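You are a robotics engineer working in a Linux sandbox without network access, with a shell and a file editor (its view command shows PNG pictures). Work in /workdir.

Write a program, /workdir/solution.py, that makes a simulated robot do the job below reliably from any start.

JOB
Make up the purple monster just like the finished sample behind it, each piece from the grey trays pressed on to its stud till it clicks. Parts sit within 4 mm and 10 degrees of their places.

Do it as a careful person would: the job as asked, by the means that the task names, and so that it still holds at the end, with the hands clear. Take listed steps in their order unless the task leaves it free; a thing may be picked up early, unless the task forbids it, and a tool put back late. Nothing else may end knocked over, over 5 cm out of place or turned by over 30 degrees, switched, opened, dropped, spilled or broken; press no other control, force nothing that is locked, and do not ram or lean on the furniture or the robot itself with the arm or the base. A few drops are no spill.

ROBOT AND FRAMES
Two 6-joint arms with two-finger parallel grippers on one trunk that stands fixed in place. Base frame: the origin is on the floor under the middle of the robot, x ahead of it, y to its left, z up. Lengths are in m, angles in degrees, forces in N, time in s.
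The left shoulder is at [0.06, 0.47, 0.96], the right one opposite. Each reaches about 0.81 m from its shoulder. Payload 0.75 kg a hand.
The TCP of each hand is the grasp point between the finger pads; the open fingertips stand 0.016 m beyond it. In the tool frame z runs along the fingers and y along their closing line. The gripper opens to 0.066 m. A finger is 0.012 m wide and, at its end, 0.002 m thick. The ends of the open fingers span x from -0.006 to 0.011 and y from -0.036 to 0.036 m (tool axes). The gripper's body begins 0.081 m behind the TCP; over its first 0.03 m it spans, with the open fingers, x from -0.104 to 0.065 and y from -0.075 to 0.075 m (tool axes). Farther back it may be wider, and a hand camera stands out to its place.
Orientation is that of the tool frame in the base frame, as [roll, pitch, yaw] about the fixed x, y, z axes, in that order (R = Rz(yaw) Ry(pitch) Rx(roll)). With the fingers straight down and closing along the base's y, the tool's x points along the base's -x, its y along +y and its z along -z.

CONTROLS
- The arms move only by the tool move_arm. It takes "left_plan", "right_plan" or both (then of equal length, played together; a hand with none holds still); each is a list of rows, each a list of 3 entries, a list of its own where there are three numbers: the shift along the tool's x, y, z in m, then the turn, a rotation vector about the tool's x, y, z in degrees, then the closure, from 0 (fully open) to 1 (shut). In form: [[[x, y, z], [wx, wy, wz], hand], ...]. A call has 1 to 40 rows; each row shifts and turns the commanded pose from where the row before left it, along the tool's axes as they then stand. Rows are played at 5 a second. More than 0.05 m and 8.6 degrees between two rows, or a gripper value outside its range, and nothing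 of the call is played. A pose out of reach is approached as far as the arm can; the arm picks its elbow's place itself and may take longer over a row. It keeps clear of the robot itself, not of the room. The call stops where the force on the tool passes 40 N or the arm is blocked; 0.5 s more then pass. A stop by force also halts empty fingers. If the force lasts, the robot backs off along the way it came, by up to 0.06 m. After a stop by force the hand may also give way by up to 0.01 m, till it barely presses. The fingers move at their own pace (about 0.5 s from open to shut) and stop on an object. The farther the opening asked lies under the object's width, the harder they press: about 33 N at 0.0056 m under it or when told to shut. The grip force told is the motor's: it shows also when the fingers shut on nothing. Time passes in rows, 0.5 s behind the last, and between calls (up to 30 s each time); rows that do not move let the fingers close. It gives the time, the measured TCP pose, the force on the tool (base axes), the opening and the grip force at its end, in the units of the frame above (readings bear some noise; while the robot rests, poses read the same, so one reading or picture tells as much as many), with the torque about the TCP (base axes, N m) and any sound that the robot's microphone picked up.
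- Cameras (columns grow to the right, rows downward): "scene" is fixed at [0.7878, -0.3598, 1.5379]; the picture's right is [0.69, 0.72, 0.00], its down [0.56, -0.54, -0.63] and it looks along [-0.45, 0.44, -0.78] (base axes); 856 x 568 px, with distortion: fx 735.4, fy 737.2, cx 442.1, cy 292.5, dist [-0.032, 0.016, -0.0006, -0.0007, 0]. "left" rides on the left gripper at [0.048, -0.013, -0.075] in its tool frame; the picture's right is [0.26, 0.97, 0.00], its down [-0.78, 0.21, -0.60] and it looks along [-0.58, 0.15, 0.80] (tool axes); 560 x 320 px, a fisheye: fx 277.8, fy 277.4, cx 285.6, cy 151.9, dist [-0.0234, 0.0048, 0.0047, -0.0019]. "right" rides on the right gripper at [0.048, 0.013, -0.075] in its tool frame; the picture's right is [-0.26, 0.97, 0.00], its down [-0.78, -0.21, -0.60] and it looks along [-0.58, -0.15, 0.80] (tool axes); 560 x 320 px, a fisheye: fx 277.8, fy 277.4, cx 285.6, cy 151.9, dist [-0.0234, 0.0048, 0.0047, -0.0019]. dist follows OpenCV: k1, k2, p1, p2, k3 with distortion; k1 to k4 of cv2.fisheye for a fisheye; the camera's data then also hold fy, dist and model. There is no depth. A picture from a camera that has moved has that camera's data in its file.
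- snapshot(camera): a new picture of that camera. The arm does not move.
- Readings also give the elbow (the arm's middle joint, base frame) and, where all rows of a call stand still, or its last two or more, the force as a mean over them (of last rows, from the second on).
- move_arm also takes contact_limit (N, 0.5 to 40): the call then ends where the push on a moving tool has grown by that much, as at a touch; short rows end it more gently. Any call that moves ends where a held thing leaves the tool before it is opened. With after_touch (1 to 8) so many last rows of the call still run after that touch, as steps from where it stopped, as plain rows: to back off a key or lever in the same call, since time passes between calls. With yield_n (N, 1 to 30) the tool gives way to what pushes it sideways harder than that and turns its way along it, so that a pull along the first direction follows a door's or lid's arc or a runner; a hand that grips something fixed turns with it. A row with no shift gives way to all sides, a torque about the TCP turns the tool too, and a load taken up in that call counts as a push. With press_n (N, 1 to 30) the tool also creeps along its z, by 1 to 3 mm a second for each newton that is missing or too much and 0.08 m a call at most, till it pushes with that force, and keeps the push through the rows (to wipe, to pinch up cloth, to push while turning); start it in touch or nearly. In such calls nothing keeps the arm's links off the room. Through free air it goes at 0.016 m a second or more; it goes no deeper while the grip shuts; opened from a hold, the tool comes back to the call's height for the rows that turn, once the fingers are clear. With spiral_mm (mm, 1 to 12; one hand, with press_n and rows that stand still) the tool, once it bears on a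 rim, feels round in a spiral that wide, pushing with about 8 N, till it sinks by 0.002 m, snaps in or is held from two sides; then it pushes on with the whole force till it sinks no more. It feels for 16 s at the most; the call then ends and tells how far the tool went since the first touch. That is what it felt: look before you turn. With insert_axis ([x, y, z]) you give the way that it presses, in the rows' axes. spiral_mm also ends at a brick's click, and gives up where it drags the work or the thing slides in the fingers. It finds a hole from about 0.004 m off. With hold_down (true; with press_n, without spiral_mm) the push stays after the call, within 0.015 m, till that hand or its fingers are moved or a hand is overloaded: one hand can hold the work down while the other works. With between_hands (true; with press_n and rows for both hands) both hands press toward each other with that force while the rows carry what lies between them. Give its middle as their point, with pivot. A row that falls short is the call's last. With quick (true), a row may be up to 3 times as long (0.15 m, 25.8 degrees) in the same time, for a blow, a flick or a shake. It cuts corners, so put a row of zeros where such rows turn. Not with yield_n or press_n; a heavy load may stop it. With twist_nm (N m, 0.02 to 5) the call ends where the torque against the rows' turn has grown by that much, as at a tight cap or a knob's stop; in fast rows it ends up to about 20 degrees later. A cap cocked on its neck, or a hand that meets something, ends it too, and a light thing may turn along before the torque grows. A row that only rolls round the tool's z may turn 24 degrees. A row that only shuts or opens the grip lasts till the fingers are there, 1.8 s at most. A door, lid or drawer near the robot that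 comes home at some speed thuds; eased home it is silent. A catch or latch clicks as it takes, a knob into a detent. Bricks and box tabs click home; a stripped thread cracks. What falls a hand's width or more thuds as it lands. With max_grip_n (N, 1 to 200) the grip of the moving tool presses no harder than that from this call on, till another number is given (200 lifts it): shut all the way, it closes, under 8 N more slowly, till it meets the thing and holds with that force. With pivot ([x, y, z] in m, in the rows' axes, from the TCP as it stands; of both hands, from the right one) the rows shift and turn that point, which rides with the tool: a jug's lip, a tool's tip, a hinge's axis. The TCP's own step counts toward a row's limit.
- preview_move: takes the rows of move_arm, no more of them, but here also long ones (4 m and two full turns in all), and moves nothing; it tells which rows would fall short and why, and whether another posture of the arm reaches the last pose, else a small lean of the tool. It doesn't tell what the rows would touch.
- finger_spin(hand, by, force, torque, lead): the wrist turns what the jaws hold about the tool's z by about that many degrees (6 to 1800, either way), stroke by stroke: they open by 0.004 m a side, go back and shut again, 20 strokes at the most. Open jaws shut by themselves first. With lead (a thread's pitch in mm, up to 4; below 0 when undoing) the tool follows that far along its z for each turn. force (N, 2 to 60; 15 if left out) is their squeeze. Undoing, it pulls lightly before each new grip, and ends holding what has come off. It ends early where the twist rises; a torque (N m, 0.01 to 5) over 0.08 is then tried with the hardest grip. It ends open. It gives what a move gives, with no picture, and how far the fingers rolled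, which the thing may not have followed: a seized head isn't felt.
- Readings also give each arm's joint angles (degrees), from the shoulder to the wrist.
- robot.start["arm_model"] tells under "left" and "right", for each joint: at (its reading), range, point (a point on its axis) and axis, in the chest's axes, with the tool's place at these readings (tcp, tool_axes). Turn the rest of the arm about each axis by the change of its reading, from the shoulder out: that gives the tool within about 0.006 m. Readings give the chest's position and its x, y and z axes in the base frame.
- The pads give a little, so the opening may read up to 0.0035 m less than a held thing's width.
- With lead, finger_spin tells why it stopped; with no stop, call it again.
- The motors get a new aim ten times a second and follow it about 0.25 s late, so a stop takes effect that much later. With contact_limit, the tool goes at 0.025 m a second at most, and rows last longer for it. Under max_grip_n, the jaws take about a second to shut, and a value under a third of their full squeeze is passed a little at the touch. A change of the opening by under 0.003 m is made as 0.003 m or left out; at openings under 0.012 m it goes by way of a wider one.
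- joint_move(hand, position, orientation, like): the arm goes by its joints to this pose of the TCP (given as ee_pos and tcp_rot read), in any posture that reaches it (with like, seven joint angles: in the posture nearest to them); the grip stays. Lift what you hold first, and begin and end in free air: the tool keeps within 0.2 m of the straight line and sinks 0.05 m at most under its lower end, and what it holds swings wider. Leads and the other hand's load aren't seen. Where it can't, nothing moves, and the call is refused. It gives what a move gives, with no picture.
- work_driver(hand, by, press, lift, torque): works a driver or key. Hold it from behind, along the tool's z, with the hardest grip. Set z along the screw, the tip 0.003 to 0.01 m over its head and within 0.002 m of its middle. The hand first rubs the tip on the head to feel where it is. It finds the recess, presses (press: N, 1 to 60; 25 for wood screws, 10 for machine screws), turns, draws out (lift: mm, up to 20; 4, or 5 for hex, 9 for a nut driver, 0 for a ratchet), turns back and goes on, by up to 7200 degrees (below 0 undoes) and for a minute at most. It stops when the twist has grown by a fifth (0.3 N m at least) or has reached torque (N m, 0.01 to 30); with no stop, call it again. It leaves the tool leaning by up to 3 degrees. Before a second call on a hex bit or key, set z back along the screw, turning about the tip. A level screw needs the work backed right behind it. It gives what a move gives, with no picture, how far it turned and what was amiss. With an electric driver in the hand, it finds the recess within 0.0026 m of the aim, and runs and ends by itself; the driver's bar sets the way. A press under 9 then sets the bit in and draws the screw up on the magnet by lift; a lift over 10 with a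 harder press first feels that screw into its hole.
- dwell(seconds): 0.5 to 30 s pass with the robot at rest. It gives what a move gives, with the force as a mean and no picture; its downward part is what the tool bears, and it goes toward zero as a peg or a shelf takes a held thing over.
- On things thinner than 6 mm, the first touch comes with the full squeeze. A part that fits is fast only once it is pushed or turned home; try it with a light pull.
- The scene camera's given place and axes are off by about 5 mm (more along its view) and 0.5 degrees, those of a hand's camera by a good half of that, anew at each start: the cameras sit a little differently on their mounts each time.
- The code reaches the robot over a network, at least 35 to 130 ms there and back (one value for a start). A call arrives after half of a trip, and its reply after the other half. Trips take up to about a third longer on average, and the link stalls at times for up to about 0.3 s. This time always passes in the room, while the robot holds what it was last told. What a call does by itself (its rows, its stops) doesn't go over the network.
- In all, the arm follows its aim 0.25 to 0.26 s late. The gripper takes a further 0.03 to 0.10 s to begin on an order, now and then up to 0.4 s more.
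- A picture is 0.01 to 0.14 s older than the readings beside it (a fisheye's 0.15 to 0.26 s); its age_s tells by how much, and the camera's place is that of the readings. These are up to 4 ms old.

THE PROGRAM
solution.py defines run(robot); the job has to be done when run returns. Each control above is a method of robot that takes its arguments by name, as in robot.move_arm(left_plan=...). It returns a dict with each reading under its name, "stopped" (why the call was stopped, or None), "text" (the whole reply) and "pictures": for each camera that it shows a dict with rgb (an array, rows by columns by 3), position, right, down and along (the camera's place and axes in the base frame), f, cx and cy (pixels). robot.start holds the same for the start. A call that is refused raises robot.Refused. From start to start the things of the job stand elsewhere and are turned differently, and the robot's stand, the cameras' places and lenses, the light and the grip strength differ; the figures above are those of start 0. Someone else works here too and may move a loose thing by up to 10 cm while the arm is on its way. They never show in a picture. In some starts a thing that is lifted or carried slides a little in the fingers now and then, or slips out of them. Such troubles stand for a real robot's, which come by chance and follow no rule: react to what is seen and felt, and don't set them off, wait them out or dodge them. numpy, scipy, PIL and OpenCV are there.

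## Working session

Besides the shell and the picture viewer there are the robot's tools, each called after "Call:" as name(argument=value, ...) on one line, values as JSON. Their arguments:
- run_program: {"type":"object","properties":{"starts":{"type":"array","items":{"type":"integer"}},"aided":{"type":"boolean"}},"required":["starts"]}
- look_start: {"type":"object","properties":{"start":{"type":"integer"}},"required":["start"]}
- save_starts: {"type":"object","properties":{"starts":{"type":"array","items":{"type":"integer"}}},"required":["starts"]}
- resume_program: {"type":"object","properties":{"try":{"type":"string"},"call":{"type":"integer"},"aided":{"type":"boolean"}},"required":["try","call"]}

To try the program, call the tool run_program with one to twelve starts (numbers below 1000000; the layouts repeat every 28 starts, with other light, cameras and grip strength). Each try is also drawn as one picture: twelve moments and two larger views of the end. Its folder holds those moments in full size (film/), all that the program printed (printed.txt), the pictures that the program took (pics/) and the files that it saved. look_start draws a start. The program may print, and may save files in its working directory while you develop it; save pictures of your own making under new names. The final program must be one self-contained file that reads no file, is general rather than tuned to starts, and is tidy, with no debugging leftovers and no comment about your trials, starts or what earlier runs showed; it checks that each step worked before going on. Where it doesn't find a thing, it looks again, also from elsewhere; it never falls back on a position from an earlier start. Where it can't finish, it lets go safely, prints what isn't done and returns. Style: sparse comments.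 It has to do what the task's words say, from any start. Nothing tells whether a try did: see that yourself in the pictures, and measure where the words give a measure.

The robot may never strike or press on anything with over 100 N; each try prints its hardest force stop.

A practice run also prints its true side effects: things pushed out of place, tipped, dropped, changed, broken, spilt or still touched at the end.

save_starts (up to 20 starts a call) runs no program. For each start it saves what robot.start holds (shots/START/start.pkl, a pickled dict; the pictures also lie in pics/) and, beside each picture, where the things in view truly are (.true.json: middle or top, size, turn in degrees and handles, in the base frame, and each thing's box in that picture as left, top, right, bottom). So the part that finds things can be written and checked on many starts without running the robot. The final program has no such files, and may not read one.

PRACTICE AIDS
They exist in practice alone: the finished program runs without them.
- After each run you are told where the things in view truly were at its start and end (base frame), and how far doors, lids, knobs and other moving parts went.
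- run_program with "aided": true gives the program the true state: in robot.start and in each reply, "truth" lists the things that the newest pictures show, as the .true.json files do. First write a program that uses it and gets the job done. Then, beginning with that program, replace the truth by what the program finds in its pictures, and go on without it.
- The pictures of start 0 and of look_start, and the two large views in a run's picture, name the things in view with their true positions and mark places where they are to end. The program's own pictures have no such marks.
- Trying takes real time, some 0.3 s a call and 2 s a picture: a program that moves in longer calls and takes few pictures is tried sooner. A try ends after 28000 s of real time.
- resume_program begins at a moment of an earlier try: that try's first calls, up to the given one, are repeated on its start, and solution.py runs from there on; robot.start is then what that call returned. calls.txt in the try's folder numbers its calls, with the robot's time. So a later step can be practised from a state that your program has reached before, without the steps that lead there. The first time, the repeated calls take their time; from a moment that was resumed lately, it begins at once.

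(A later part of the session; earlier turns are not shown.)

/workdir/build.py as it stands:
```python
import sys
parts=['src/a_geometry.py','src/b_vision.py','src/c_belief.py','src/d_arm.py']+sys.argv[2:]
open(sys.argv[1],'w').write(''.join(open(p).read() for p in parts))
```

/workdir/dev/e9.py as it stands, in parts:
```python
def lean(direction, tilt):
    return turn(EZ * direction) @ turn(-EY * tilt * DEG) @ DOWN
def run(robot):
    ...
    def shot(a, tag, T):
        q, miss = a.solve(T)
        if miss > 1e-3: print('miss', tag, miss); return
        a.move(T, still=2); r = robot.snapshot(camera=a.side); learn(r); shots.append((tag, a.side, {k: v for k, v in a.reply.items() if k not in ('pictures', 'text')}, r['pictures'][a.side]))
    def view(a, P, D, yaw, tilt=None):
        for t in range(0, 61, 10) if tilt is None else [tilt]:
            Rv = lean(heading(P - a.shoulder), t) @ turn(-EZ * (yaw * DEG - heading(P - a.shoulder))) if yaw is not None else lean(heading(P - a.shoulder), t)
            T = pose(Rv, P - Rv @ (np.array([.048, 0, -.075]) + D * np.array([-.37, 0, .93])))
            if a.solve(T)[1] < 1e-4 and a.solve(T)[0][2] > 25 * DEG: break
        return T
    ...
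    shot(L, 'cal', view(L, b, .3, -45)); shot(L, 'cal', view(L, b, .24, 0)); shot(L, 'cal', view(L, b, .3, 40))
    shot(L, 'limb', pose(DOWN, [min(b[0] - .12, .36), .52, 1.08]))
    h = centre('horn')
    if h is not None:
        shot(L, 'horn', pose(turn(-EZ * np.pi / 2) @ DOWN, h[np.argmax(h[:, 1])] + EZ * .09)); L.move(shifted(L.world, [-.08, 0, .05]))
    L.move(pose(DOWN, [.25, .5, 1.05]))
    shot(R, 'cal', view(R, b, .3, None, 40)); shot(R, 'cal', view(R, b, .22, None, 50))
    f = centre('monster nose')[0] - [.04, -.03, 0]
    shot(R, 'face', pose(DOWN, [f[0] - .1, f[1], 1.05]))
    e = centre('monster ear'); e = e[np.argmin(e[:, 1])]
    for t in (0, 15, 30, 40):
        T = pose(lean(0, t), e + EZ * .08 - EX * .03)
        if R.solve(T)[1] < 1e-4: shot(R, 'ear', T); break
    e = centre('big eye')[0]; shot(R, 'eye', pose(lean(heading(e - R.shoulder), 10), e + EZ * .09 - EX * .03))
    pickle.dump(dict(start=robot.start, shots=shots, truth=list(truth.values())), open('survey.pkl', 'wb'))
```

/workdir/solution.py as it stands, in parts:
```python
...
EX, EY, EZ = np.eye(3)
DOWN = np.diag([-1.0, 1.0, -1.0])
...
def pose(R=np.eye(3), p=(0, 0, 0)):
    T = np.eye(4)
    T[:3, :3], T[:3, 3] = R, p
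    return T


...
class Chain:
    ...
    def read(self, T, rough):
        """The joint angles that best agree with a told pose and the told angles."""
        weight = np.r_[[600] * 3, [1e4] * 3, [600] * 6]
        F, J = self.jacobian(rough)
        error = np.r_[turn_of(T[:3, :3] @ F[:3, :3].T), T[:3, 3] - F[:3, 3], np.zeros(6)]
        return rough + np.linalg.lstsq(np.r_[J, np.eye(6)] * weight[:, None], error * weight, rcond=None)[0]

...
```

Call:
run_program(starts=[1], aided=true)

```text
start 1: the program ran to its end; ended at 39 s after 26 calls; force stops 0; side effects: none; picture: runs/017_start1/film.png
truly, at the start (base frame, m): monster body middle [0.502, 0.247, 0.771], turned 84.0 degrees; monster big eye middle [0.5, -0.081, 0.766], turned -99.0 degrees; monster nose middle [0.508, -0.026, 0.762], turned -99.0 degrees; monster small eye middle [0.446, 0.099, 0.765], turned -99.0 degrees; monster belly button middle [0.438, 0.045, 0.76], turned -99.0 degrees; monster horn middle [0.507, 0.655, 0.765], turned 97.0 degrees; monster ear middle [0.525, 0.087, 0.766], turned -99.0 degrees; monster yellow-handed arm middle [0.453, 0.507, 0.764], turned -79.0 degrees; monster red-footed leg middle [0.423, 0.67, 0.767], turned -79.0 degrees; monster small eye middle [0.43, -0.009, 0.765], turned -99.0 degrees; monster belly button middle [0.422, -0.064, 0.76], turned -99.0 degrees; monster horn middle [0.526, 0.562, 0.765], turned 97.0 degrees; monster ear middle [0.516, 0.028, 0.766], turned -99.0 degrees; monster red-handed arm middle [0.432, 0.615, 0.764], turned -79.0 degrees; monster yellow-footed leg middle [0.445, 0.562, 0.767], turned -79.0 degrees; face tray middle [0.473, 0.009, 0.755], turned -99.0 degrees
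truly, at the end (base frame, m): monster body middle [0.502, 0.247, 0.771], turned 84.0 degrees; monster big eye middle [0.5, -0.081, 0.766], turned -99.0 degrees; monster nose middle [0.508, -0.026, 0.762], turned -99.0 degrees; monster small eye middle [0.446, 0.099, 0.765], turned -99.0 degrees; monster belly button middle [0.438, 0.045, 0.76], turned -99.0 degrees; monster horn middle [0.507, 0.655, 0.765], turned 97.0 degrees; monster ear middle [0.525, 0.087, 0.766], turned -99.0 degrees; monster yellow-handed arm middle [0.453, 0.507, 0.764], turned -79.0 degrees; monster red-footed leg middle [0.423, 0.67, 0.767], turned -79.0 degrees; monster small eye middle [0.43, -0.009, 0.765], turned -99.0 degrees; monster belly button middle [0.422, -0.064, 0.76], turned -99.0 degrees; monster horn middle [0.526, 0.562, 0.765], turned 97.0 degrees; monster ear middle [0.516, 0.028, 0.766], turned -99.0 degrees; monster red-handed arm middle [0.432, 0.615, 0.764], turned -79.0 degrees; monster yellow-footed leg middle [0.445, 0.562, 0.767], turned -79.0 degrees; face tray middle [0.473, 0.009, 0.755], turned -99.0 degrees
miss face 0.03135851583457021
```

```bash
cd /workdir; cat > tmp/sv.py <<'EOF'
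import sys,pickle,glob,cv2,numpy as np
def load(k): return pickle.load(open(sorted(glob.glob(f'/workdir/runs/*_start{k}/survey.pkl'))[-1],'rb'))
def mont(ims,cols,name='/workdir/tmp/z.png'):
    while len(ims)%cols: ims.append(ims[0]*0)
    cv2.imwrite(name,np.vstack([np.hstack(ims[i:i+cols]) for i in range(0,len(ims),cols)]))
if __name__=='__main__':
    ims=[]
    for k in sys.argv[2:]:
        for tag,side,r,p in load(k)['shots']:
            if sys.argv[1] in ('all',tag):
                im=p['rgb'][::-1,::-1,::-1].copy(); cv2.putText(im,f'{k} {side} {tag}',(30,312),0,.6,(0,255,255),2); ims.append(im)
    mont(ims,3)
EOF
python tmp/sv.py all 1
```

```text
(no output)
```

View /workdir/tmp/z.png

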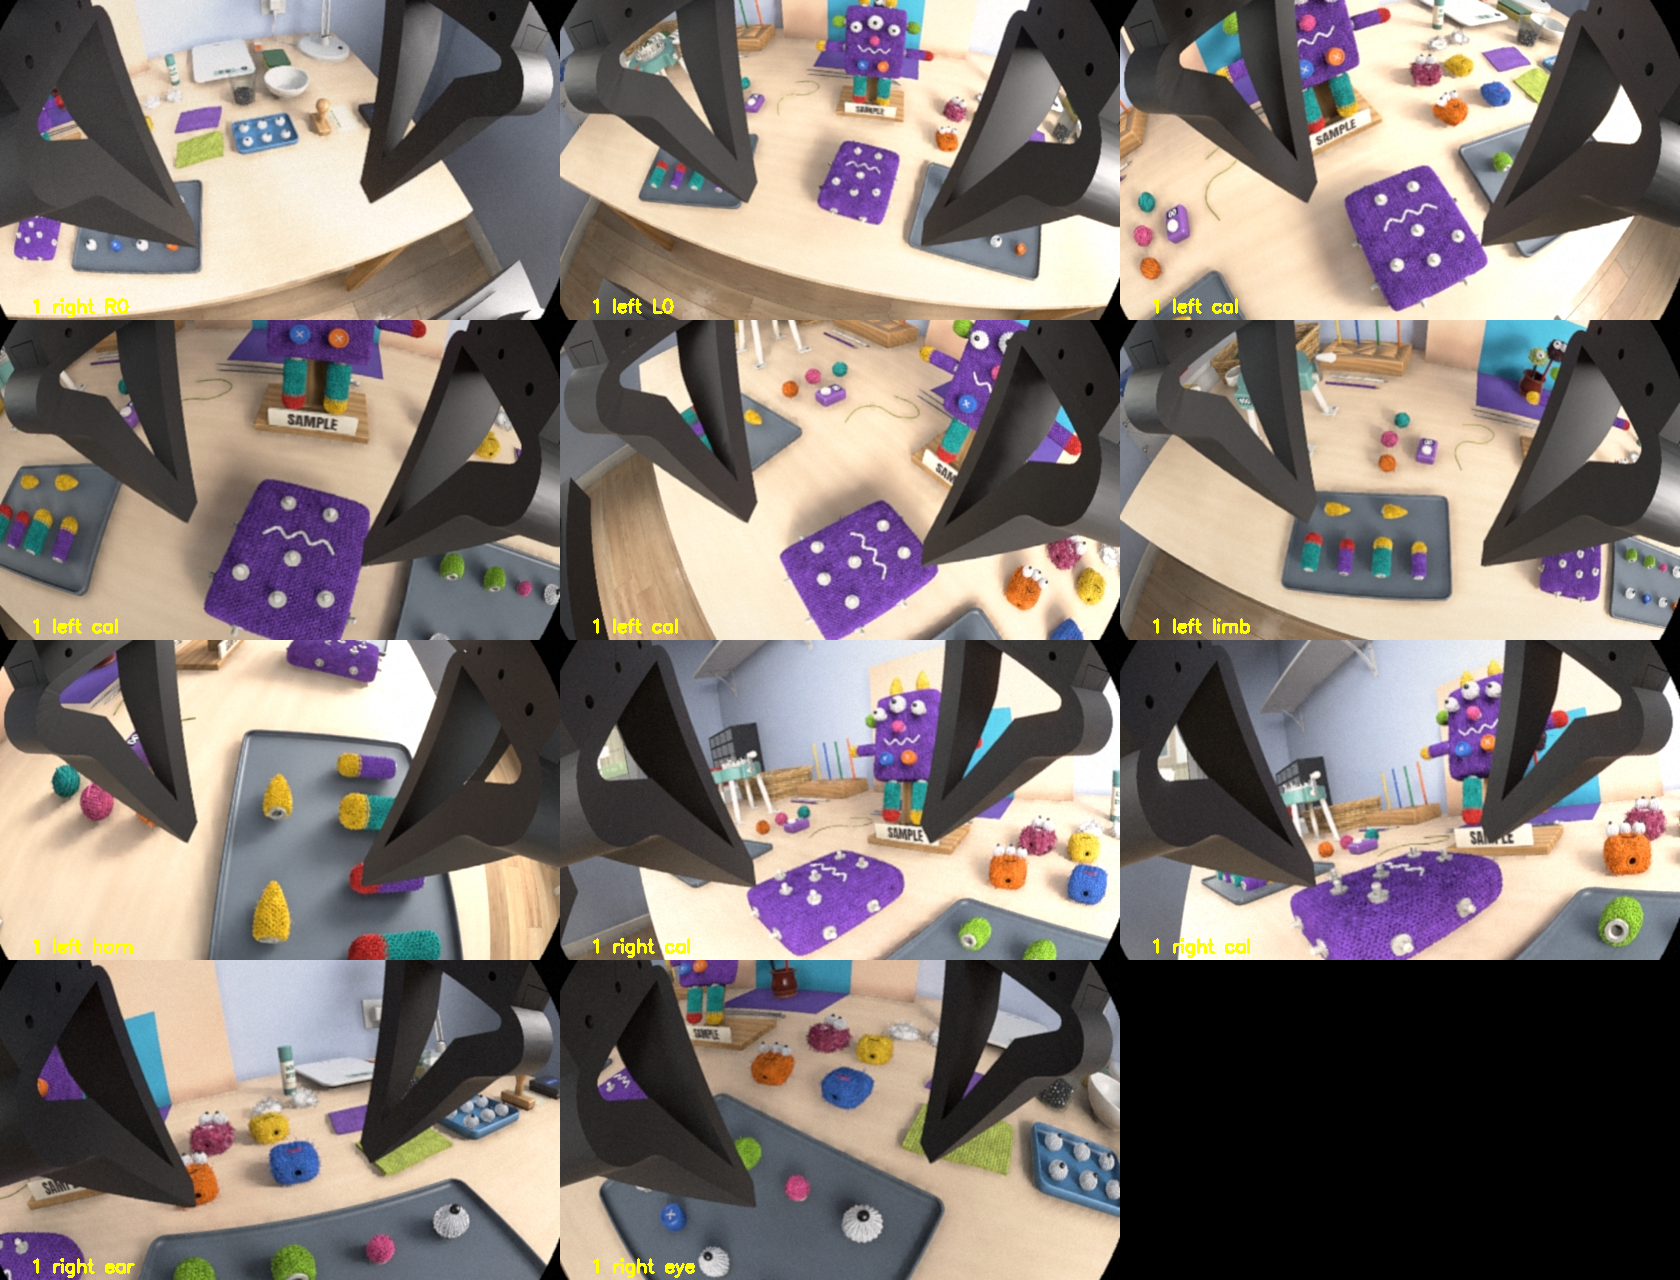

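```bash
cd /workdir; python - <<'EOF'
s=open('dev/e9.py').read()
s=s.replace("shot(R, 'face', pose(DOWN, [f[0] - .1, f[1], 1.05]))","shot(R, 'face', view(R, f, .36, 0))")
s=s.replace("T = pose(lean(0, t), e + EZ * .08 - EX * .03)","T = pose(lean(0, t), e - lean(0, t)[:, 2] * .08)")
open('dev/e9.py','w').write(s)
EOF
python build.py solution.py dev/dbg.py dev/e9.py
```

```text
(no output)
```

Call:
run_program(starts=[0,1,2,3,4,5,6,7,8,9], aided=true)

```text
start 0: the program ran to its end; ended at 43 s after 28 calls; force stops 0; side effects: none; picture: runs/018_start0/film.png
truly, at the start (base frame, m): monster body middle [0.533, 0.247, 0.771], turned 7.0 degrees; monster big eye middle [0.491, -0.193, 0.766], turned -88.0 degrees; monster nose middle [0.489, -0.138, 0.762], turned -88.0 degrees; monster small eye middle [0.405, -0.026, 0.765], turned -88.0 degrees; monster belly button middle [0.407, -0.081, 0.76], turned -88.0 degrees; monster horn middle [0.533, 0.548, 0.765], turned 86.0 degrees; monster ear middle [0.485, -0.023, 0.766], turned -88.0 degrees; monster yellow-handed arm middle [0.451, 0.414, 0.764], turned -90.0 degrees; monster red-footed leg middle [0.454, 0.579, 0.767], turned -90.0 degrees; monster small eye middle [0.409, -0.136, 0.765], turned -88.0 degrees; monster belly button middle [0.411, -0.191, 0.76], turned -88.0 degrees; monster horn middle [0.533, 0.453, 0.765], turned 86.0 degrees; monster ear middle [0.487, -0.083, 0.766], turned -88.0 degrees; monster red-handed arm middle [0.452, 0.524, 0.764], turned -90.0 degrees; monster yellow-footed leg middle [0.453, 0.469, 0.767], turned -90.0 degrees; face tray middle [0.448, -0.11, 0.755], turned -88.0 degrees
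truly, at the end (base frame, m): monster body middle [0.533, 0.247, 0.771], turned 7.0 degrees; monster big eye middle [0.491, -0.193, 0.766], turned -88.0 degrees; monster nose middle [0.489, -0.138, 0.762], turned -88.0 degrees; monster small eye middle [0.405, -0.026, 0.765], turned -88.0 degrees; monster belly button middle [0.407, -0.081, 0.76], turned -88.0 degrees; monster horn middle [0.533, 0.548, 0.765], turned 86.0 degrees; monster ear middle [0.485, -0.023, 0.766], turned -88.0 degrees; monster yellow-handed arm middle [0.451, 0.414, 0.764], turned -90.0 degrees; monster red-footed leg middle [0.454, 0.579, 0.767], turned -90.0 degrees; monster small eye middle [0.409, -0.136, 0.765], turned -88.0 degrees; monster belly button middle [0.411, -0.191, 0.76], turned -88.0 degrees; monster horn middle [0.533, 0.453, 0.765], turned 86.0 degrees; monster ear middle [0.487, -0.083, 0.766], turned -88.0 degrees; monster red-handed arm middle [0.452, 0.524, 0.764], turned -90.0 degrees; monster yellow-footed leg middle [0.453, 0.469, 0.767], turned -90.0 degrees; face tray middle [0.448, -0.11, 0.755], turned -88.0 degrees

start 1: the program ran to its end; ended at 42 s after 28 calls; force stops 0; side effects: none; picture: runs/018_start1/film.png
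truly, at the start (base frame, m): monster body middle [0.502, 0.247, 0.771], turned 84.0 degrees; monster big eye middle [0.5, -0.081, 0.766], turned -99.0 degrees; monster nose middle [0.508, -0.026, 0.762], turned -99.0 degrees; monster small eye middle [0.446, 0.099, 0.765], turned -99.0 degrees; monster belly button middle [0.438, 0.045, 0.76], turned -99.0 degrees; monster horn middle [0.507, 0.655, 0.765], turned 97.0 degrees; monster ear middle [0.525, 0.087, 0.766], turned -99.0 degrees; monster yellow-handed arm middle [0.453, 0.507, 0.764], turned -79.0 degrees; monster red-footed leg middle [0.423, 0.67, 0.767], turned -79.0 degrees; monster small eye middle [0.43, -0.009, 0.765], turned -99.0 degrees; monster belly button middle [0.422, -0.064, 0.76], turned -99.0 degrees; monster horn middle [0.526, 0.562, 0.765], turned 97.0 degrees; monster ear middle [0.516, 0.028, 0.766], turned -99.0 degrees; monster red-handed arm middle [0.432, 0.615, 0.764], turned -79.0 degrees; monster yellow-footed leg middle [0.445, 0.562, 0.767], turned -79.0 degrees; face tray middle [0.473, 0.009, 0.755], turned -99.0 degrees
truly, at the end (base frame, m): monster body middle [0.502, 0.247, 0.771], turned 84.0 degrees; monster big eye middle [0.5, -0.081, 0.766], turned -99.0 degrees; monster nose middle [0.508, -0.026, 0.762], turned -99.0 degrees; monster small eye middle [0.446, 0.099, 0.765], turned -99.0 degrees; monster belly button middle [0.438, 0.045, 0.76], turned -99.0 degrees; monster horn middle [0.507, 0.655, 0.765], turned 97.0 degrees; monster ear middle [0.525, 0.087, 0.766], turned -99.0 degrees; monster yellow-handed arm middle [0.453, 0.507, 0.764], turned -79.0 degrees; monster red-footed leg middle [0.423, 0.67, 0.767], turned -79.0 degrees; monster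 small eye middle [0.43, -0.009, 0.765], turned -99.0 degrees; monster belly button middle [0.422, -0.064, 0.76], turned -99.0 degrees; monster horn middle [0.526, 0.562, 0.765], turned 97.0 degrees; monster ear middle [0.516, 0.028, 0.766], turned -99.0 degrees; monster red-handed arm middle [0.432, 0.615, 0.764], turned -79.0 degrees; monster yellow-footed leg middle [0.445, 0.562, 0.767], turned -79.0 degrees; face tray middle [0.473, 0.009, 0.755], turned -99.0 degrees

start 2: the program ran to its end; ended at 41 s after 28 calls; force stops 0; side effects: none; picture: runs/018_start2/film.png
truly, at the start (base frame, m): monster body middle [0.407, 0.205, 0.771], turned -41.0 degrees; monster big eye middle [0.355, -0.193, 0.766], turned -81.0 degrees; monster nose middle [0.346, -0.138, 0.762], turned -81.0 degrees; monster small eye middle [0.249, -0.038, 0.765], turned -81.0 degrees; monster belly button middle [0.258, -0.092, 0.76], turned -81.0 degrees; monster horn middle [0.384, 0.614, 0.765], turned 81.0 degrees; monster ear middle [0.328, -0.025, 0.766], turned -81.0 degrees; monster yellow-handed arm middle [0.292, 0.487, 0.764], turned -95.0 degrees; monster red-footed leg middle [0.307, 0.651, 0.767], turned -95.0 degrees; monster small eye middle [0.267, -0.146, 0.765], turned -81.0 degrees; monster belly button middle [0.276, -0.201, 0.76], turned -81.0 degrees; monster horn middle [0.376, 0.519, 0.765], turned 81.0 degrees; monster ear middle [0.338, -0.084, 0.766], turned -81.0 degrees; monster red-handed arm middle [0.3, 0.596, 0.764], turned -95.0 degrees; monster yellow-footed leg middle [0.298, 0.541, 0.767], turned -95.0 degrees; face tray middle [0.302, -0.115, 0.755], turned -81.0 degrees
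truly, at the end (base frame, m): monster body middle [0.407, 0.205, 0.771], turned -41.0 degrees; monster big eye middle [0.355, -0.193, 0.766], turned -81.0 degrees; monster nose middle [0.346, -0.138, 0.762], turned -81.0 degrees; monster small eye middle [0.249, -0.038, 0.765], turned -81.0 degrees; monster belly button middle [0.258, -0.092, 0.76], turned -81.0 degrees; monster horn middle [0.384, 0.614, 0.765], turned 81.0 degrees; monster ear middle [0.328, -0.025, 0.766], turned -81.0 degrees; monster yellow-handed arm middle [0.292, 0.487, 0.764], turned -95.0 degrees; monster red-footed leg middle [0.307, 0.651, 0.767], turned -95.0 degrees; monster small eye middle [0.267, -0.146, 0.765], turned -81.0 degrees; monster belly button middle [0.276, -0.201, 0.76], turned -81.0 degrees; monster horn middle [0.376, 0.519, 0.765], turned 81.0 degrees; monster ear middle [0.338, -0.084, 0.766], turned -81.0 degrees; monster red-handed arm middle [0.3, 0.596, 0.764], turned -95.0 degrees; monster yellow-footed leg middle [0.298, 0.541, 0.767], turned -95.0 degrees; face tray middle [0.302, -0.115, 0.755], turned -81.0 degrees

start 3: the program ran to its end; ended at 37 s after 26 calls; force stops 0; side effects: none; picture: runs/018_start3/film.png
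truly, at the start (base frame, m): monster body middle [0.381, 0.173, 0.771], turned 61.0 degrees; monster big eye middle [0.335, -0.155, 0.766], turned -93.0 degrees; monster nose middle [0.337, -0.1, 0.762], turned -93.0 degrees; monster small eye middle [0.262, 0.019, 0.765], turned -93.0 degrees; monster belly button middle [0.26, -0.036, 0.76], turned -93.0 degrees; monster horn middle [0.38, 0.579, 0.765], turned 80.0 degrees; monster ear middle [0.342, 0.015, 0.766], turned -93.0 degrees; monster yellow-handed arm middle [0.286, 0.453, 0.764], turned -96.0 degrees; monster red-footed leg middle [0.304, 0.617, 0.767], turned -96.0 degrees; monster small eye middle [0.257, -0.091, 0.765], turned -93.0 degrees; monster belly button middle [0.255, -0.146, 0.76], turned -93.0 degrees; monster horn middle [0.371, 0.484, 0.765], turned 80.0 degrees; monster ear middle [0.34, -0.045, 0.766], turned -93.0 degrees; monster red-handed arm middle [0.296, 0.563, 0.764], turned -96.0 degrees; monster yellow-footed leg middle [0.293, 0.508, 0.767], turned -96.0 degrees; face tray middle [0.298, -0.068, 0.755], turned -93.0 degrees
truly, at the end (base frame, m): monster body middle [0.381, 0.173, 0.771], turned 61.0 degrees; monster big eye middle [0.335, -0.155, 0.766], turned -93.0 degrees; monster nose middle [0.337, -0.1, 0.762], turned -93.0 degrees; monster small eye middle [0.262, 0.019, 0.765], turned -93.0 degrees; monster belly button middle [0.26, -0.036, 0.76], turned -93.0 degrees; monster horn middle [0.38, 0.579, 0.765], turned 80.0 degrees; monster ear middle [0.342, 0.015, 0.766], turned -93.0 degrees; monster yellow-handed arm middle [0.286, 0.453, 0.764], turned -96.0 degrees; monster red-footed leg middle [0.304, 0.617, 0.767], turned -96.0 degrees; monster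 small eye middle [0.257, -0.091, 0.765], turned -93.0 degrees; monster belly button middle [0.255, -0.146, 0.76], turned -93.0 degrees; monster horn middle [0.371, 0.484, 0.765], turned 80.0 degrees; monster ear middle [0.34, -0.045, 0.766], turned -93.0 degrees; monster red-handed arm middle [0.296, 0.563, 0.764], turned -96.0 degrees; monster yellow-footed leg middle [0.293, 0.508, 0.767], turned -96.0 degrees; finished sample middle [0.557, 0.208, 0.887], turned -91.0 degrees
miss eye 0.02555201045655676

start 4: the program ran to its end; ended at 42 s after 28 calls; force stops 0; side effects: none; picture: runs/018_start4/film.png
truly, at the start (base frame, m): monster body middle [0.446, 0.205, 0.771], turned -171.0 degrees; monster big eye middle [0.419, -0.19, 0.766], turned -78.0 degrees; monster nose middle [0.407, -0.136, 0.762], turned -78.0 degrees; monster small eye middle [0.305, -0.039, 0.765], turned -78.0 degrees; monster belly button middle [0.317, -0.093, 0.76], turned -78.0 degrees; monster horn middle [0.392, 0.568, 0.765], turned 93.0 degrees; monster ear middle [0.384, -0.023, 0.766], turned -78.0 degrees; monster yellow-handed arm middle [0.328, 0.424, 0.764], turned -83.0 degrees; monster red-footed leg middle [0.309, 0.588, 0.767], turned -83.0 degrees; monster small eye middle [0.328, -0.147, 0.765], turned -78.0 degrees; monster belly button middle [0.339, -0.201, 0.76], turned -78.0 degrees; monster horn middle [0.404, 0.473, 0.765], turned 93.0 degrees; monster ear middle [0.396, -0.082, 0.766], turned -78.0 degrees; monster red-handed arm middle [0.314, 0.533, 0.764], turned -83.0 degrees; monster yellow-footed leg middle [0.323, 0.479, 0.767], turned -83.0 degrees; face tray middle [0.362, -0.114, 0.755], turned -78.0 degrees
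truly, at the end (base frame, m): monster body middle [0.446, 0.205, 0.771], turned -171.0 degrees; monster big eye middle [0.419, -0.19, 0.766], turned -78.0 degrees; monster nose middle [0.407, -0.136, 0.762], turned -78.0 degrees; monster small eye middle [0.305, -0.039, 0.765], turned -78.0 degrees; monster belly button middle [0.317, -0.093, 0.76], turned -78.0 degrees; monster horn middle [0.392, 0.568, 0.765], turned 93.0 degrees; monster ear middle [0.384, -0.023, 0.766], turned -78.0 degrees; monster yellow-handed arm middle [0.328, 0.424, 0.764], turned -83.0 degrees; monster red-footed leg middle [0.309, 0.588, 0.767], turned -83.0 degrees; monster small eye middle [0.328, -0.147, 0.765], turned -78.0 degrees; monster belly button middle [0.339, -0.201, 0.76], turned -78.0 degrees; monster horn middle [0.404, 0.473, 0.765], turned 93.0 degrees; monster ear middle [0.396, -0.082, 0.766], turned -78.0 degrees; monster red-handed arm middle [0.314, 0.533, 0.764], turned -83.0 degrees; monster yellow-footed leg middle [0.323, 0.479, 0.767], turned -83.0 degrees; face tray middle [0.362, -0.114, 0.755], turned -78.0 degrees
truly, parts that move: knitting mill crank turns from 0 (shut) to 360 (open) degrees: 0 at the start, 0 to 0 on the way, 0 at the end

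start 5: the program ran to its end; ended at 42 s after 28 calls; force stops 0; side effects: none; picture: runs/018_start5/film.png
truly, at the start (base frame, m): monster body middle [0.533, 0.153, 0.771], turned -152.0 degrees; monster big eye middle [0.533, -0.255, 0.766], turned -86.0 degrees; monster nose middle [0.529, -0.201, 0.762], turned -86.0 degrees; monster small eye middle [0.44, -0.092, 0.765], turned -86.0 degrees; monster belly button middle [0.445, -0.147, 0.76], turned -86.0 degrees; monster horn middle [0.54, 0.57, 0.765], turned 91.0 degrees; monster ear middle [0.52, -0.086, 0.766], turned -86.0 degrees; monster yellow-handed arm middle [0.472, 0.429, 0.764], turned -85.0 degrees; monster red-footed leg middle [0.458, 0.593, 0.767], turned -85.0 degrees; monster small eye middle [0.449, -0.202, 0.765], turned -86.0 degrees; monster belly button middle [0.453, -0.257, 0.76], turned -86.0 degrees; monster horn middle [0.549, 0.476, 0.765], turned 91.0 degrees; monster ear middle [0.525, -0.146, 0.766], turned -86.0 degrees; monster red-handed arm middle [0.462, 0.538, 0.764], turned -85.0 degrees; monster yellow-footed leg middle [0.469, 0.484, 0.767], turned -85.0 degrees; face tray middle [0.487, -0.174, 0.755], turned -86.0 degrees
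truly, at the end (base frame, m): monster body middle [0.533, 0.153, 0.771], turned -152.0 degrees; monster big eye middle [0.533, -0.255, 0.766], turned -86.0 degrees; monster nose middle [0.529, -0.201, 0.762], turned -86.0 degrees; monster small eye middle [0.44, -0.092, 0.765], turned -86.0 degrees; monster belly button middle [0.445, -0.147, 0.76], turned -86.0 degrees; monster horn middle [0.54, 0.57, 0.765], turned 91.0 degrees; monster ear middle [0.52, -0.086, 0.766], turned -86.0 degrees; monster yellow-handed arm middle [0.472, 0.429, 0.764], turned -85.0 degrees; monster red-footed leg middle [0.458, 0.593, 0.767], turned -85.0 degrees; monster small eye middle [0.449, -0.202, 0.765], turned -86.0 degrees; monster belly button middle [0.453, -0.257, 0.76], turned -86.0 degrees; monster horn middle [0.549, 0.476, 0.765], turned 91.0 degrees; monster ear middle [0.525, -0.146, 0.766], turned -86.0 degrees; monster red-handed arm middle [0.462, 0.538, 0.764], turned -85.0 degrees; monster yellow-footed leg middle [0.469, 0.484, 0.767], turned -85.0 degrees; face tray middle [0.487, -0.174, 0.755], turned -86.0 degrees

start 6: the program ran to its end; ended at 41 s after 28 calls; force stops 0; side effects: none; picture: runs/018_start6/film.png
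truly, at the start (base frame, m): monster body middle [0.502, 0.246, 0.771], turned -14.0 degrees; monster big eye middle [0.42, -0.209, 0.766], turned -92.0 degrees; monster nose middle [0.422, -0.155, 0.762], turned -92.0 degrees; monster small eye middle [0.346, -0.037, 0.765], turned -92.0 degrees; monster belly button middle [0.344, -0.092, 0.76], turned -92.0 degrees; monster horn middle [0.491, 0.551, 0.765], turned 81.0 degrees; monster ear middle [0.426, -0.04, 0.766], turned -92.0 degrees; monster yellow-handed arm middle [0.399, 0.424, 0.764], turned -95.0 degrees; monster red-footed leg middle [0.414, 0.588, 0.767], turned -95.0 degrees; monster small eye middle [0.342, -0.147, 0.765], turned -92.0 degrees; monster belly button middle [0.34, -0.202, 0.76], turned -92.0 degrees; monster horn middle [0.484, 0.457, 0.765], turned 81.0 degrees; monster ear middle [0.424, -0.1, 0.766], turned -92.0 degrees; monster red-handed arm middle [0.408, 0.534, 0.764], turned -95.0 degrees; monster yellow-footed leg middle [0.406, 0.479, 0.767], turned -95.0 degrees; face tray middle [0.383, -0.123, 0.755], turned -92.0 degrees
truly, at the end (base frame, m): monster body middle [0.502, 0.246, 0.771], turned -14.0 degrees; monster big eye middle [0.42, -0.209, 0.766], turned -92.0 degrees; monster nose middle [0.422, -0.155, 0.762], turned -92.0 degrees; monster small eye middle [0.346, -0.037, 0.765], turned -92.0 degrees; monster belly button middle [0.344, -0.092, 0.76], turned -92.0 degrees; monster horn middle [0.491, 0.551, 0.765], turned 81.0 degrees; monster ear middle [0.426, -0.04, 0.766], turned -92.0 degrees; monster yellow-handed arm middle [0.399, 0.424, 0.764], turned -95.0 degrees; monster red-footed leg middle [0.414, 0.588, 0.767], turned -95.0 degrees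; monster small eye middle [0.342, -0.147, 0.765], turned -92.0 degrees; monster belly button middle [0.34, -0.202, 0.76], turned -92.0 degrees; monster horn middle [0.484, 0.457, 0.765], turned 81.0 degrees; monster ear middle [0.424, -0.1, 0.766], turned -92.0 degrees; monster red-handed arm middle [0.408, 0.534, 0.764], turned -95.0 degrees; monster yellow-footed leg middle [0.406, 0.479, 0.767], turned -95.0 degrees; face tray middle [0.383, -0.123, 0.755], turned -92.0 degrees

start 7: the program ran to its end; ended at 39 s after 26 calls; force stops 0; side effects: none; picture: runs/018_start7/film.png
truly, at the start (base frame, m): monster body middle [0.552, 0.253, 0.771], turned -21.0 degrees; monster big eye middle [0.527, -0.126, 0.766], turned -90.0 degrees; monster nose middle [0.527, -0.071, 0.762], turned -90.0 degrees; monster small eye middle [0.448, 0.044, 0.765], turned -90.0 degrees; monster belly button middle [0.448, -0.011, 0.76], turned -90.0 degrees; monster horn middle [0.531, 0.616, 0.765], turned 79.0 degrees; monster ear middle [0.528, 0.044, 0.766], turned -90.0 degrees; monster yellow-handed arm middle [0.432, 0.493, 0.764], turned -98.0 degrees; monster red-footed leg middle [0.456, 0.656, 0.767], turned -98.0 degrees; monster small eye middle [0.447, -0.066, 0.765], turned -90.0 degrees; monster belly button middle [0.447, -0.121, 0.76], turned -90.0 degrees; monster horn middle [0.518, 0.522, 0.765], turned 79.0 degrees; monster ear middle [0.527, -0.016, 0.766], turned -90.0 degrees; monster red-handed arm middle [0.447, 0.602, 0.764], turned -98.0 degrees; monster yellow-footed leg middle [0.441, 0.547, 0.767], turned -98.0 degrees; face tray middle [0.487, -0.041, 0.755], turned -90.0 degrees
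truly, at the end (base frame, m): monster body middle [0.552, 0.253, 0.771], turned -21.0 degrees; monster big eye middle [0.527, -0.126, 0.766], turned -90.0 degrees; monster nose middle [0.527, -0.071, 0.762], turned -90.0 degrees; monster small eye middle [0.448, 0.044, 0.765], turned -90.0 degrees; monster belly button middle [0.448, -0.011, 0.76], turned -90.0 degrees; monster horn middle [0.531, 0.616, 0.765], turned 79.0 degrees; monster ear middle [0.528, 0.044, 0.766], turned -90.0 degrees; monster yellow-handed arm middle [0.432, 0.493, 0.764], turned -98.0 degrees; monster red-footed leg middle [0.456, 0.656, 0.767], turned -98.0 degrees; monster small eye middle [0.447, -0.066, 0.765], turned -90.0 degrees; monster belly button middle [0.447, -0.121, 0.76], turned -90.0 degrees; monster horn middle [0.518, 0.522, 0.765], turned 79.0 degrees; monster ear middle [0.527, -0.016, 0.766], turned -90.0 degrees; monster red-handed arm middle [0.447, 0.602, 0.764], turned -98.0 degrees; monster yellow-footed leg middle [0.441, 0.547, 0.767], turned -98.0 degrees; face tray middle [0.487, -0.041, 0.755], turned -90.0 degrees
miss cal 0.020551734887887262

start 8: the program ran to its end; ended at 43 s after 28 calls; force stops 0; side effects: none; picture: runs/018_start8/film.png
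truly, at the start (base frame, m): monster body middle [0.485, 0.264, 0.771], turned -161.0 degrees; monster big eye middle [0.433, -0.204, 0.766], turned -97.0 degrees; monster nose middle [0.44, -0.149, 0.762], turned -97.0 degrees; monster small eye middle [0.375, -0.025, 0.765], turned -97.0 degrees; monster belly button middle [0.368, -0.08, 0.76], turned -97.0 degrees; monster horn middle [0.464, 0.627, 0.765], turned 93.0 degrees; monster ear middle [0.455, -0.035, 0.766], turned -97.0 degrees; monster yellow-handed arm middle [0.399, 0.484, 0.764], turned -83.0 degrees; monster red-footed leg middle [0.382, 0.648, 0.767], turned -83.0 degrees; monster small eye middle [0.361, -0.134, 0.765], turned -97.0 degrees; monster belly button middle [0.354, -0.189, 0.76], turned -97.0 degrees; monster horn middle [0.476, 0.533, 0.765], turned 93.0 degrees; monster ear middle [0.447, -0.095, 0.766], turned -97.0 degrees; monster red-handed arm middle [0.386, 0.593, 0.764], turned -83.0 degrees; monster yellow-footed leg middle [0.395, 0.539, 0.767], turned -83.0 degrees; face tray middle [0.404, -0.114, 0.755], turned -97.0 degrees
truly, at the end (base frame, m): monster body middle [0.485, 0.264, 0.771], turned -161.0 degrees; monster big eye middle [0.433, -0.204, 0.766], turned -97.0 degrees; monster nose middle [0.44, -0.149, 0.762], turned -97.0 degrees; monster small eye middle [0.375, -0.025, 0.765], turned -97.0 degrees; monster belly button middle [0.368, -0.08, 0.76], turned -97.0 degrees; monster horn middle [0.464, 0.627, 0.765], turned 93.0 degrees; monster ear middle [0.455, -0.035, 0.766], turned -97.0 degrees; monster yellow-handed arm middle [0.399, 0.484, 0.764], turned -83.0 degrees; monster red-footed leg middle [0.382, 0.648, 0.767], turned -83.0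 degrees; monster small eye middle [0.361, -0.134, 0.765], turned -97.0 degrees; monster belly button middle [0.354, -0.189, 0.76], turned -97.0 degrees; monster horn middle [0.476, 0.533, 0.765], turned 93.0 degrees; monster ear middle [0.447, -0.095, 0.766], turned -97.0 degrees; monster red-handed arm middle [0.386, 0.593, 0.764], turned -83.0 degrees; monster yellow-footed leg middle [0.395, 0.539, 0.767], turned -83.0 degrees; face tray middle [0.404, -0.114, 0.755], turned -97.0 degrees

start 9: the program ran to its end; ended at 41 s after 28 calls; force stops 0; side effects: none; picture: runs/018_start9/film.png
truly, at the start (base frame, m): monster body middle [0.5, 0.193, 0.771], turned 86.0 degrees; monster big eye middle [0.492, -0.185, 0.766], turned -97.0 degrees; monster nose middle [0.498, -0.131, 0.762], turned -97.0 degrees; monster small eye middle [0.432, -0.007, 0.765], turned -97.0 degrees; monster belly button middle [0.426, -0.062, 0.76], turned -97.0 degrees; monster horn middle [0.524, 0.506, 0.765], turned 74.0 degrees; monster ear middle [0.512, -0.017, 0.766], turned -97.0 degrees; monster yellow-handed arm middle [0.417, 0.39, 0.764], turned -102.0 degrees; monster red-footed leg middle [0.452, 0.552, 0.767], turned -102.0 degrees; monster small eye middle [0.419, -0.116, 0.765], turned -97.0 degrees; monster belly button middle [0.413, -0.171, 0.76], turned -97.0 degrees; monster horn middle [0.505, 0.413, 0.765], turned 74.0 degrees; monster ear middle [0.505, -0.076, 0.766], turned -97.0 degrees; monster red-handed arm middle [0.439, 0.498, 0.764], turned -102.0 degrees; monster yellow-footed leg middle [0.43, 0.444, 0.767], turned -102.0 degrees; face tray middle [0.462, -0.096, 0.755], turned -97.0 degrees
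truly, at the end (base frame, m): monster body middle [0.5, 0.193, 0.771], turned 86.0 degrees; monster big eye middle [0.492, -0.185, 0.766], turned -97.0 degrees; monster nose middle [0.498, -0.131, 0.762], turned -97.0 degrees; monster small eye middle [0.432, -0.007, 0.765], turned -97.0 degrees; monster belly button middle [0.426, -0.062, 0.76], turned -97.0 degrees; monster horn middle [0.524, 0.506, 0.765], turned 74.0 degrees; monster ear middle [0.512, -0.017, 0.766], turned -97.0 degrees; monster yellow-handed arm middle [0.417, 0.39, 0.764], turned -102.0 degrees; monster red-footed leg middle [0.452, 0.552, 0.767], turned -102.0 degrees; monster small eye middle [0.419, -0.116, 0.765], turned -97.0 degrees; monster belly button middle [0.413, -0.171, 0.76], turned -97.0 degrees; monster horn middle [0.505, 0.413, 0.765], turned 74.0 degrees; monster ear middle [0.505, -0.076, 0.766], turned -97.0 degrees; monster red-handed arm middle [0.439, 0.498, 0.764], turned -102.0 degrees; monster yellow-footed leg middle [0.43, 0.444, 0.767], turned -102.0 degrees; face tray middle [0.462, -0.096, 0.755], turned -97.0 degrees
```

```bash
cd /workdir
cat > tmp/crop.py <<'EOF'
from sv import *
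ims=[]
for k in (0,2,4,5):
    d=load(k)
    for tag in ('ear','eye','horn'):
        for t,side,r,p in d['shots']:
            if t==tag:
                im=p['rgb'][::-1,::-1,::-1][170:320,170:390]; ims.append(cv2.resize(im,None,fx=2.3,fy=2.3,interpolation=cv2.INTER_CUBIC))
mont(ims,3)
EOF
cd tmp; python crop.py
```

```text
(no output)
```

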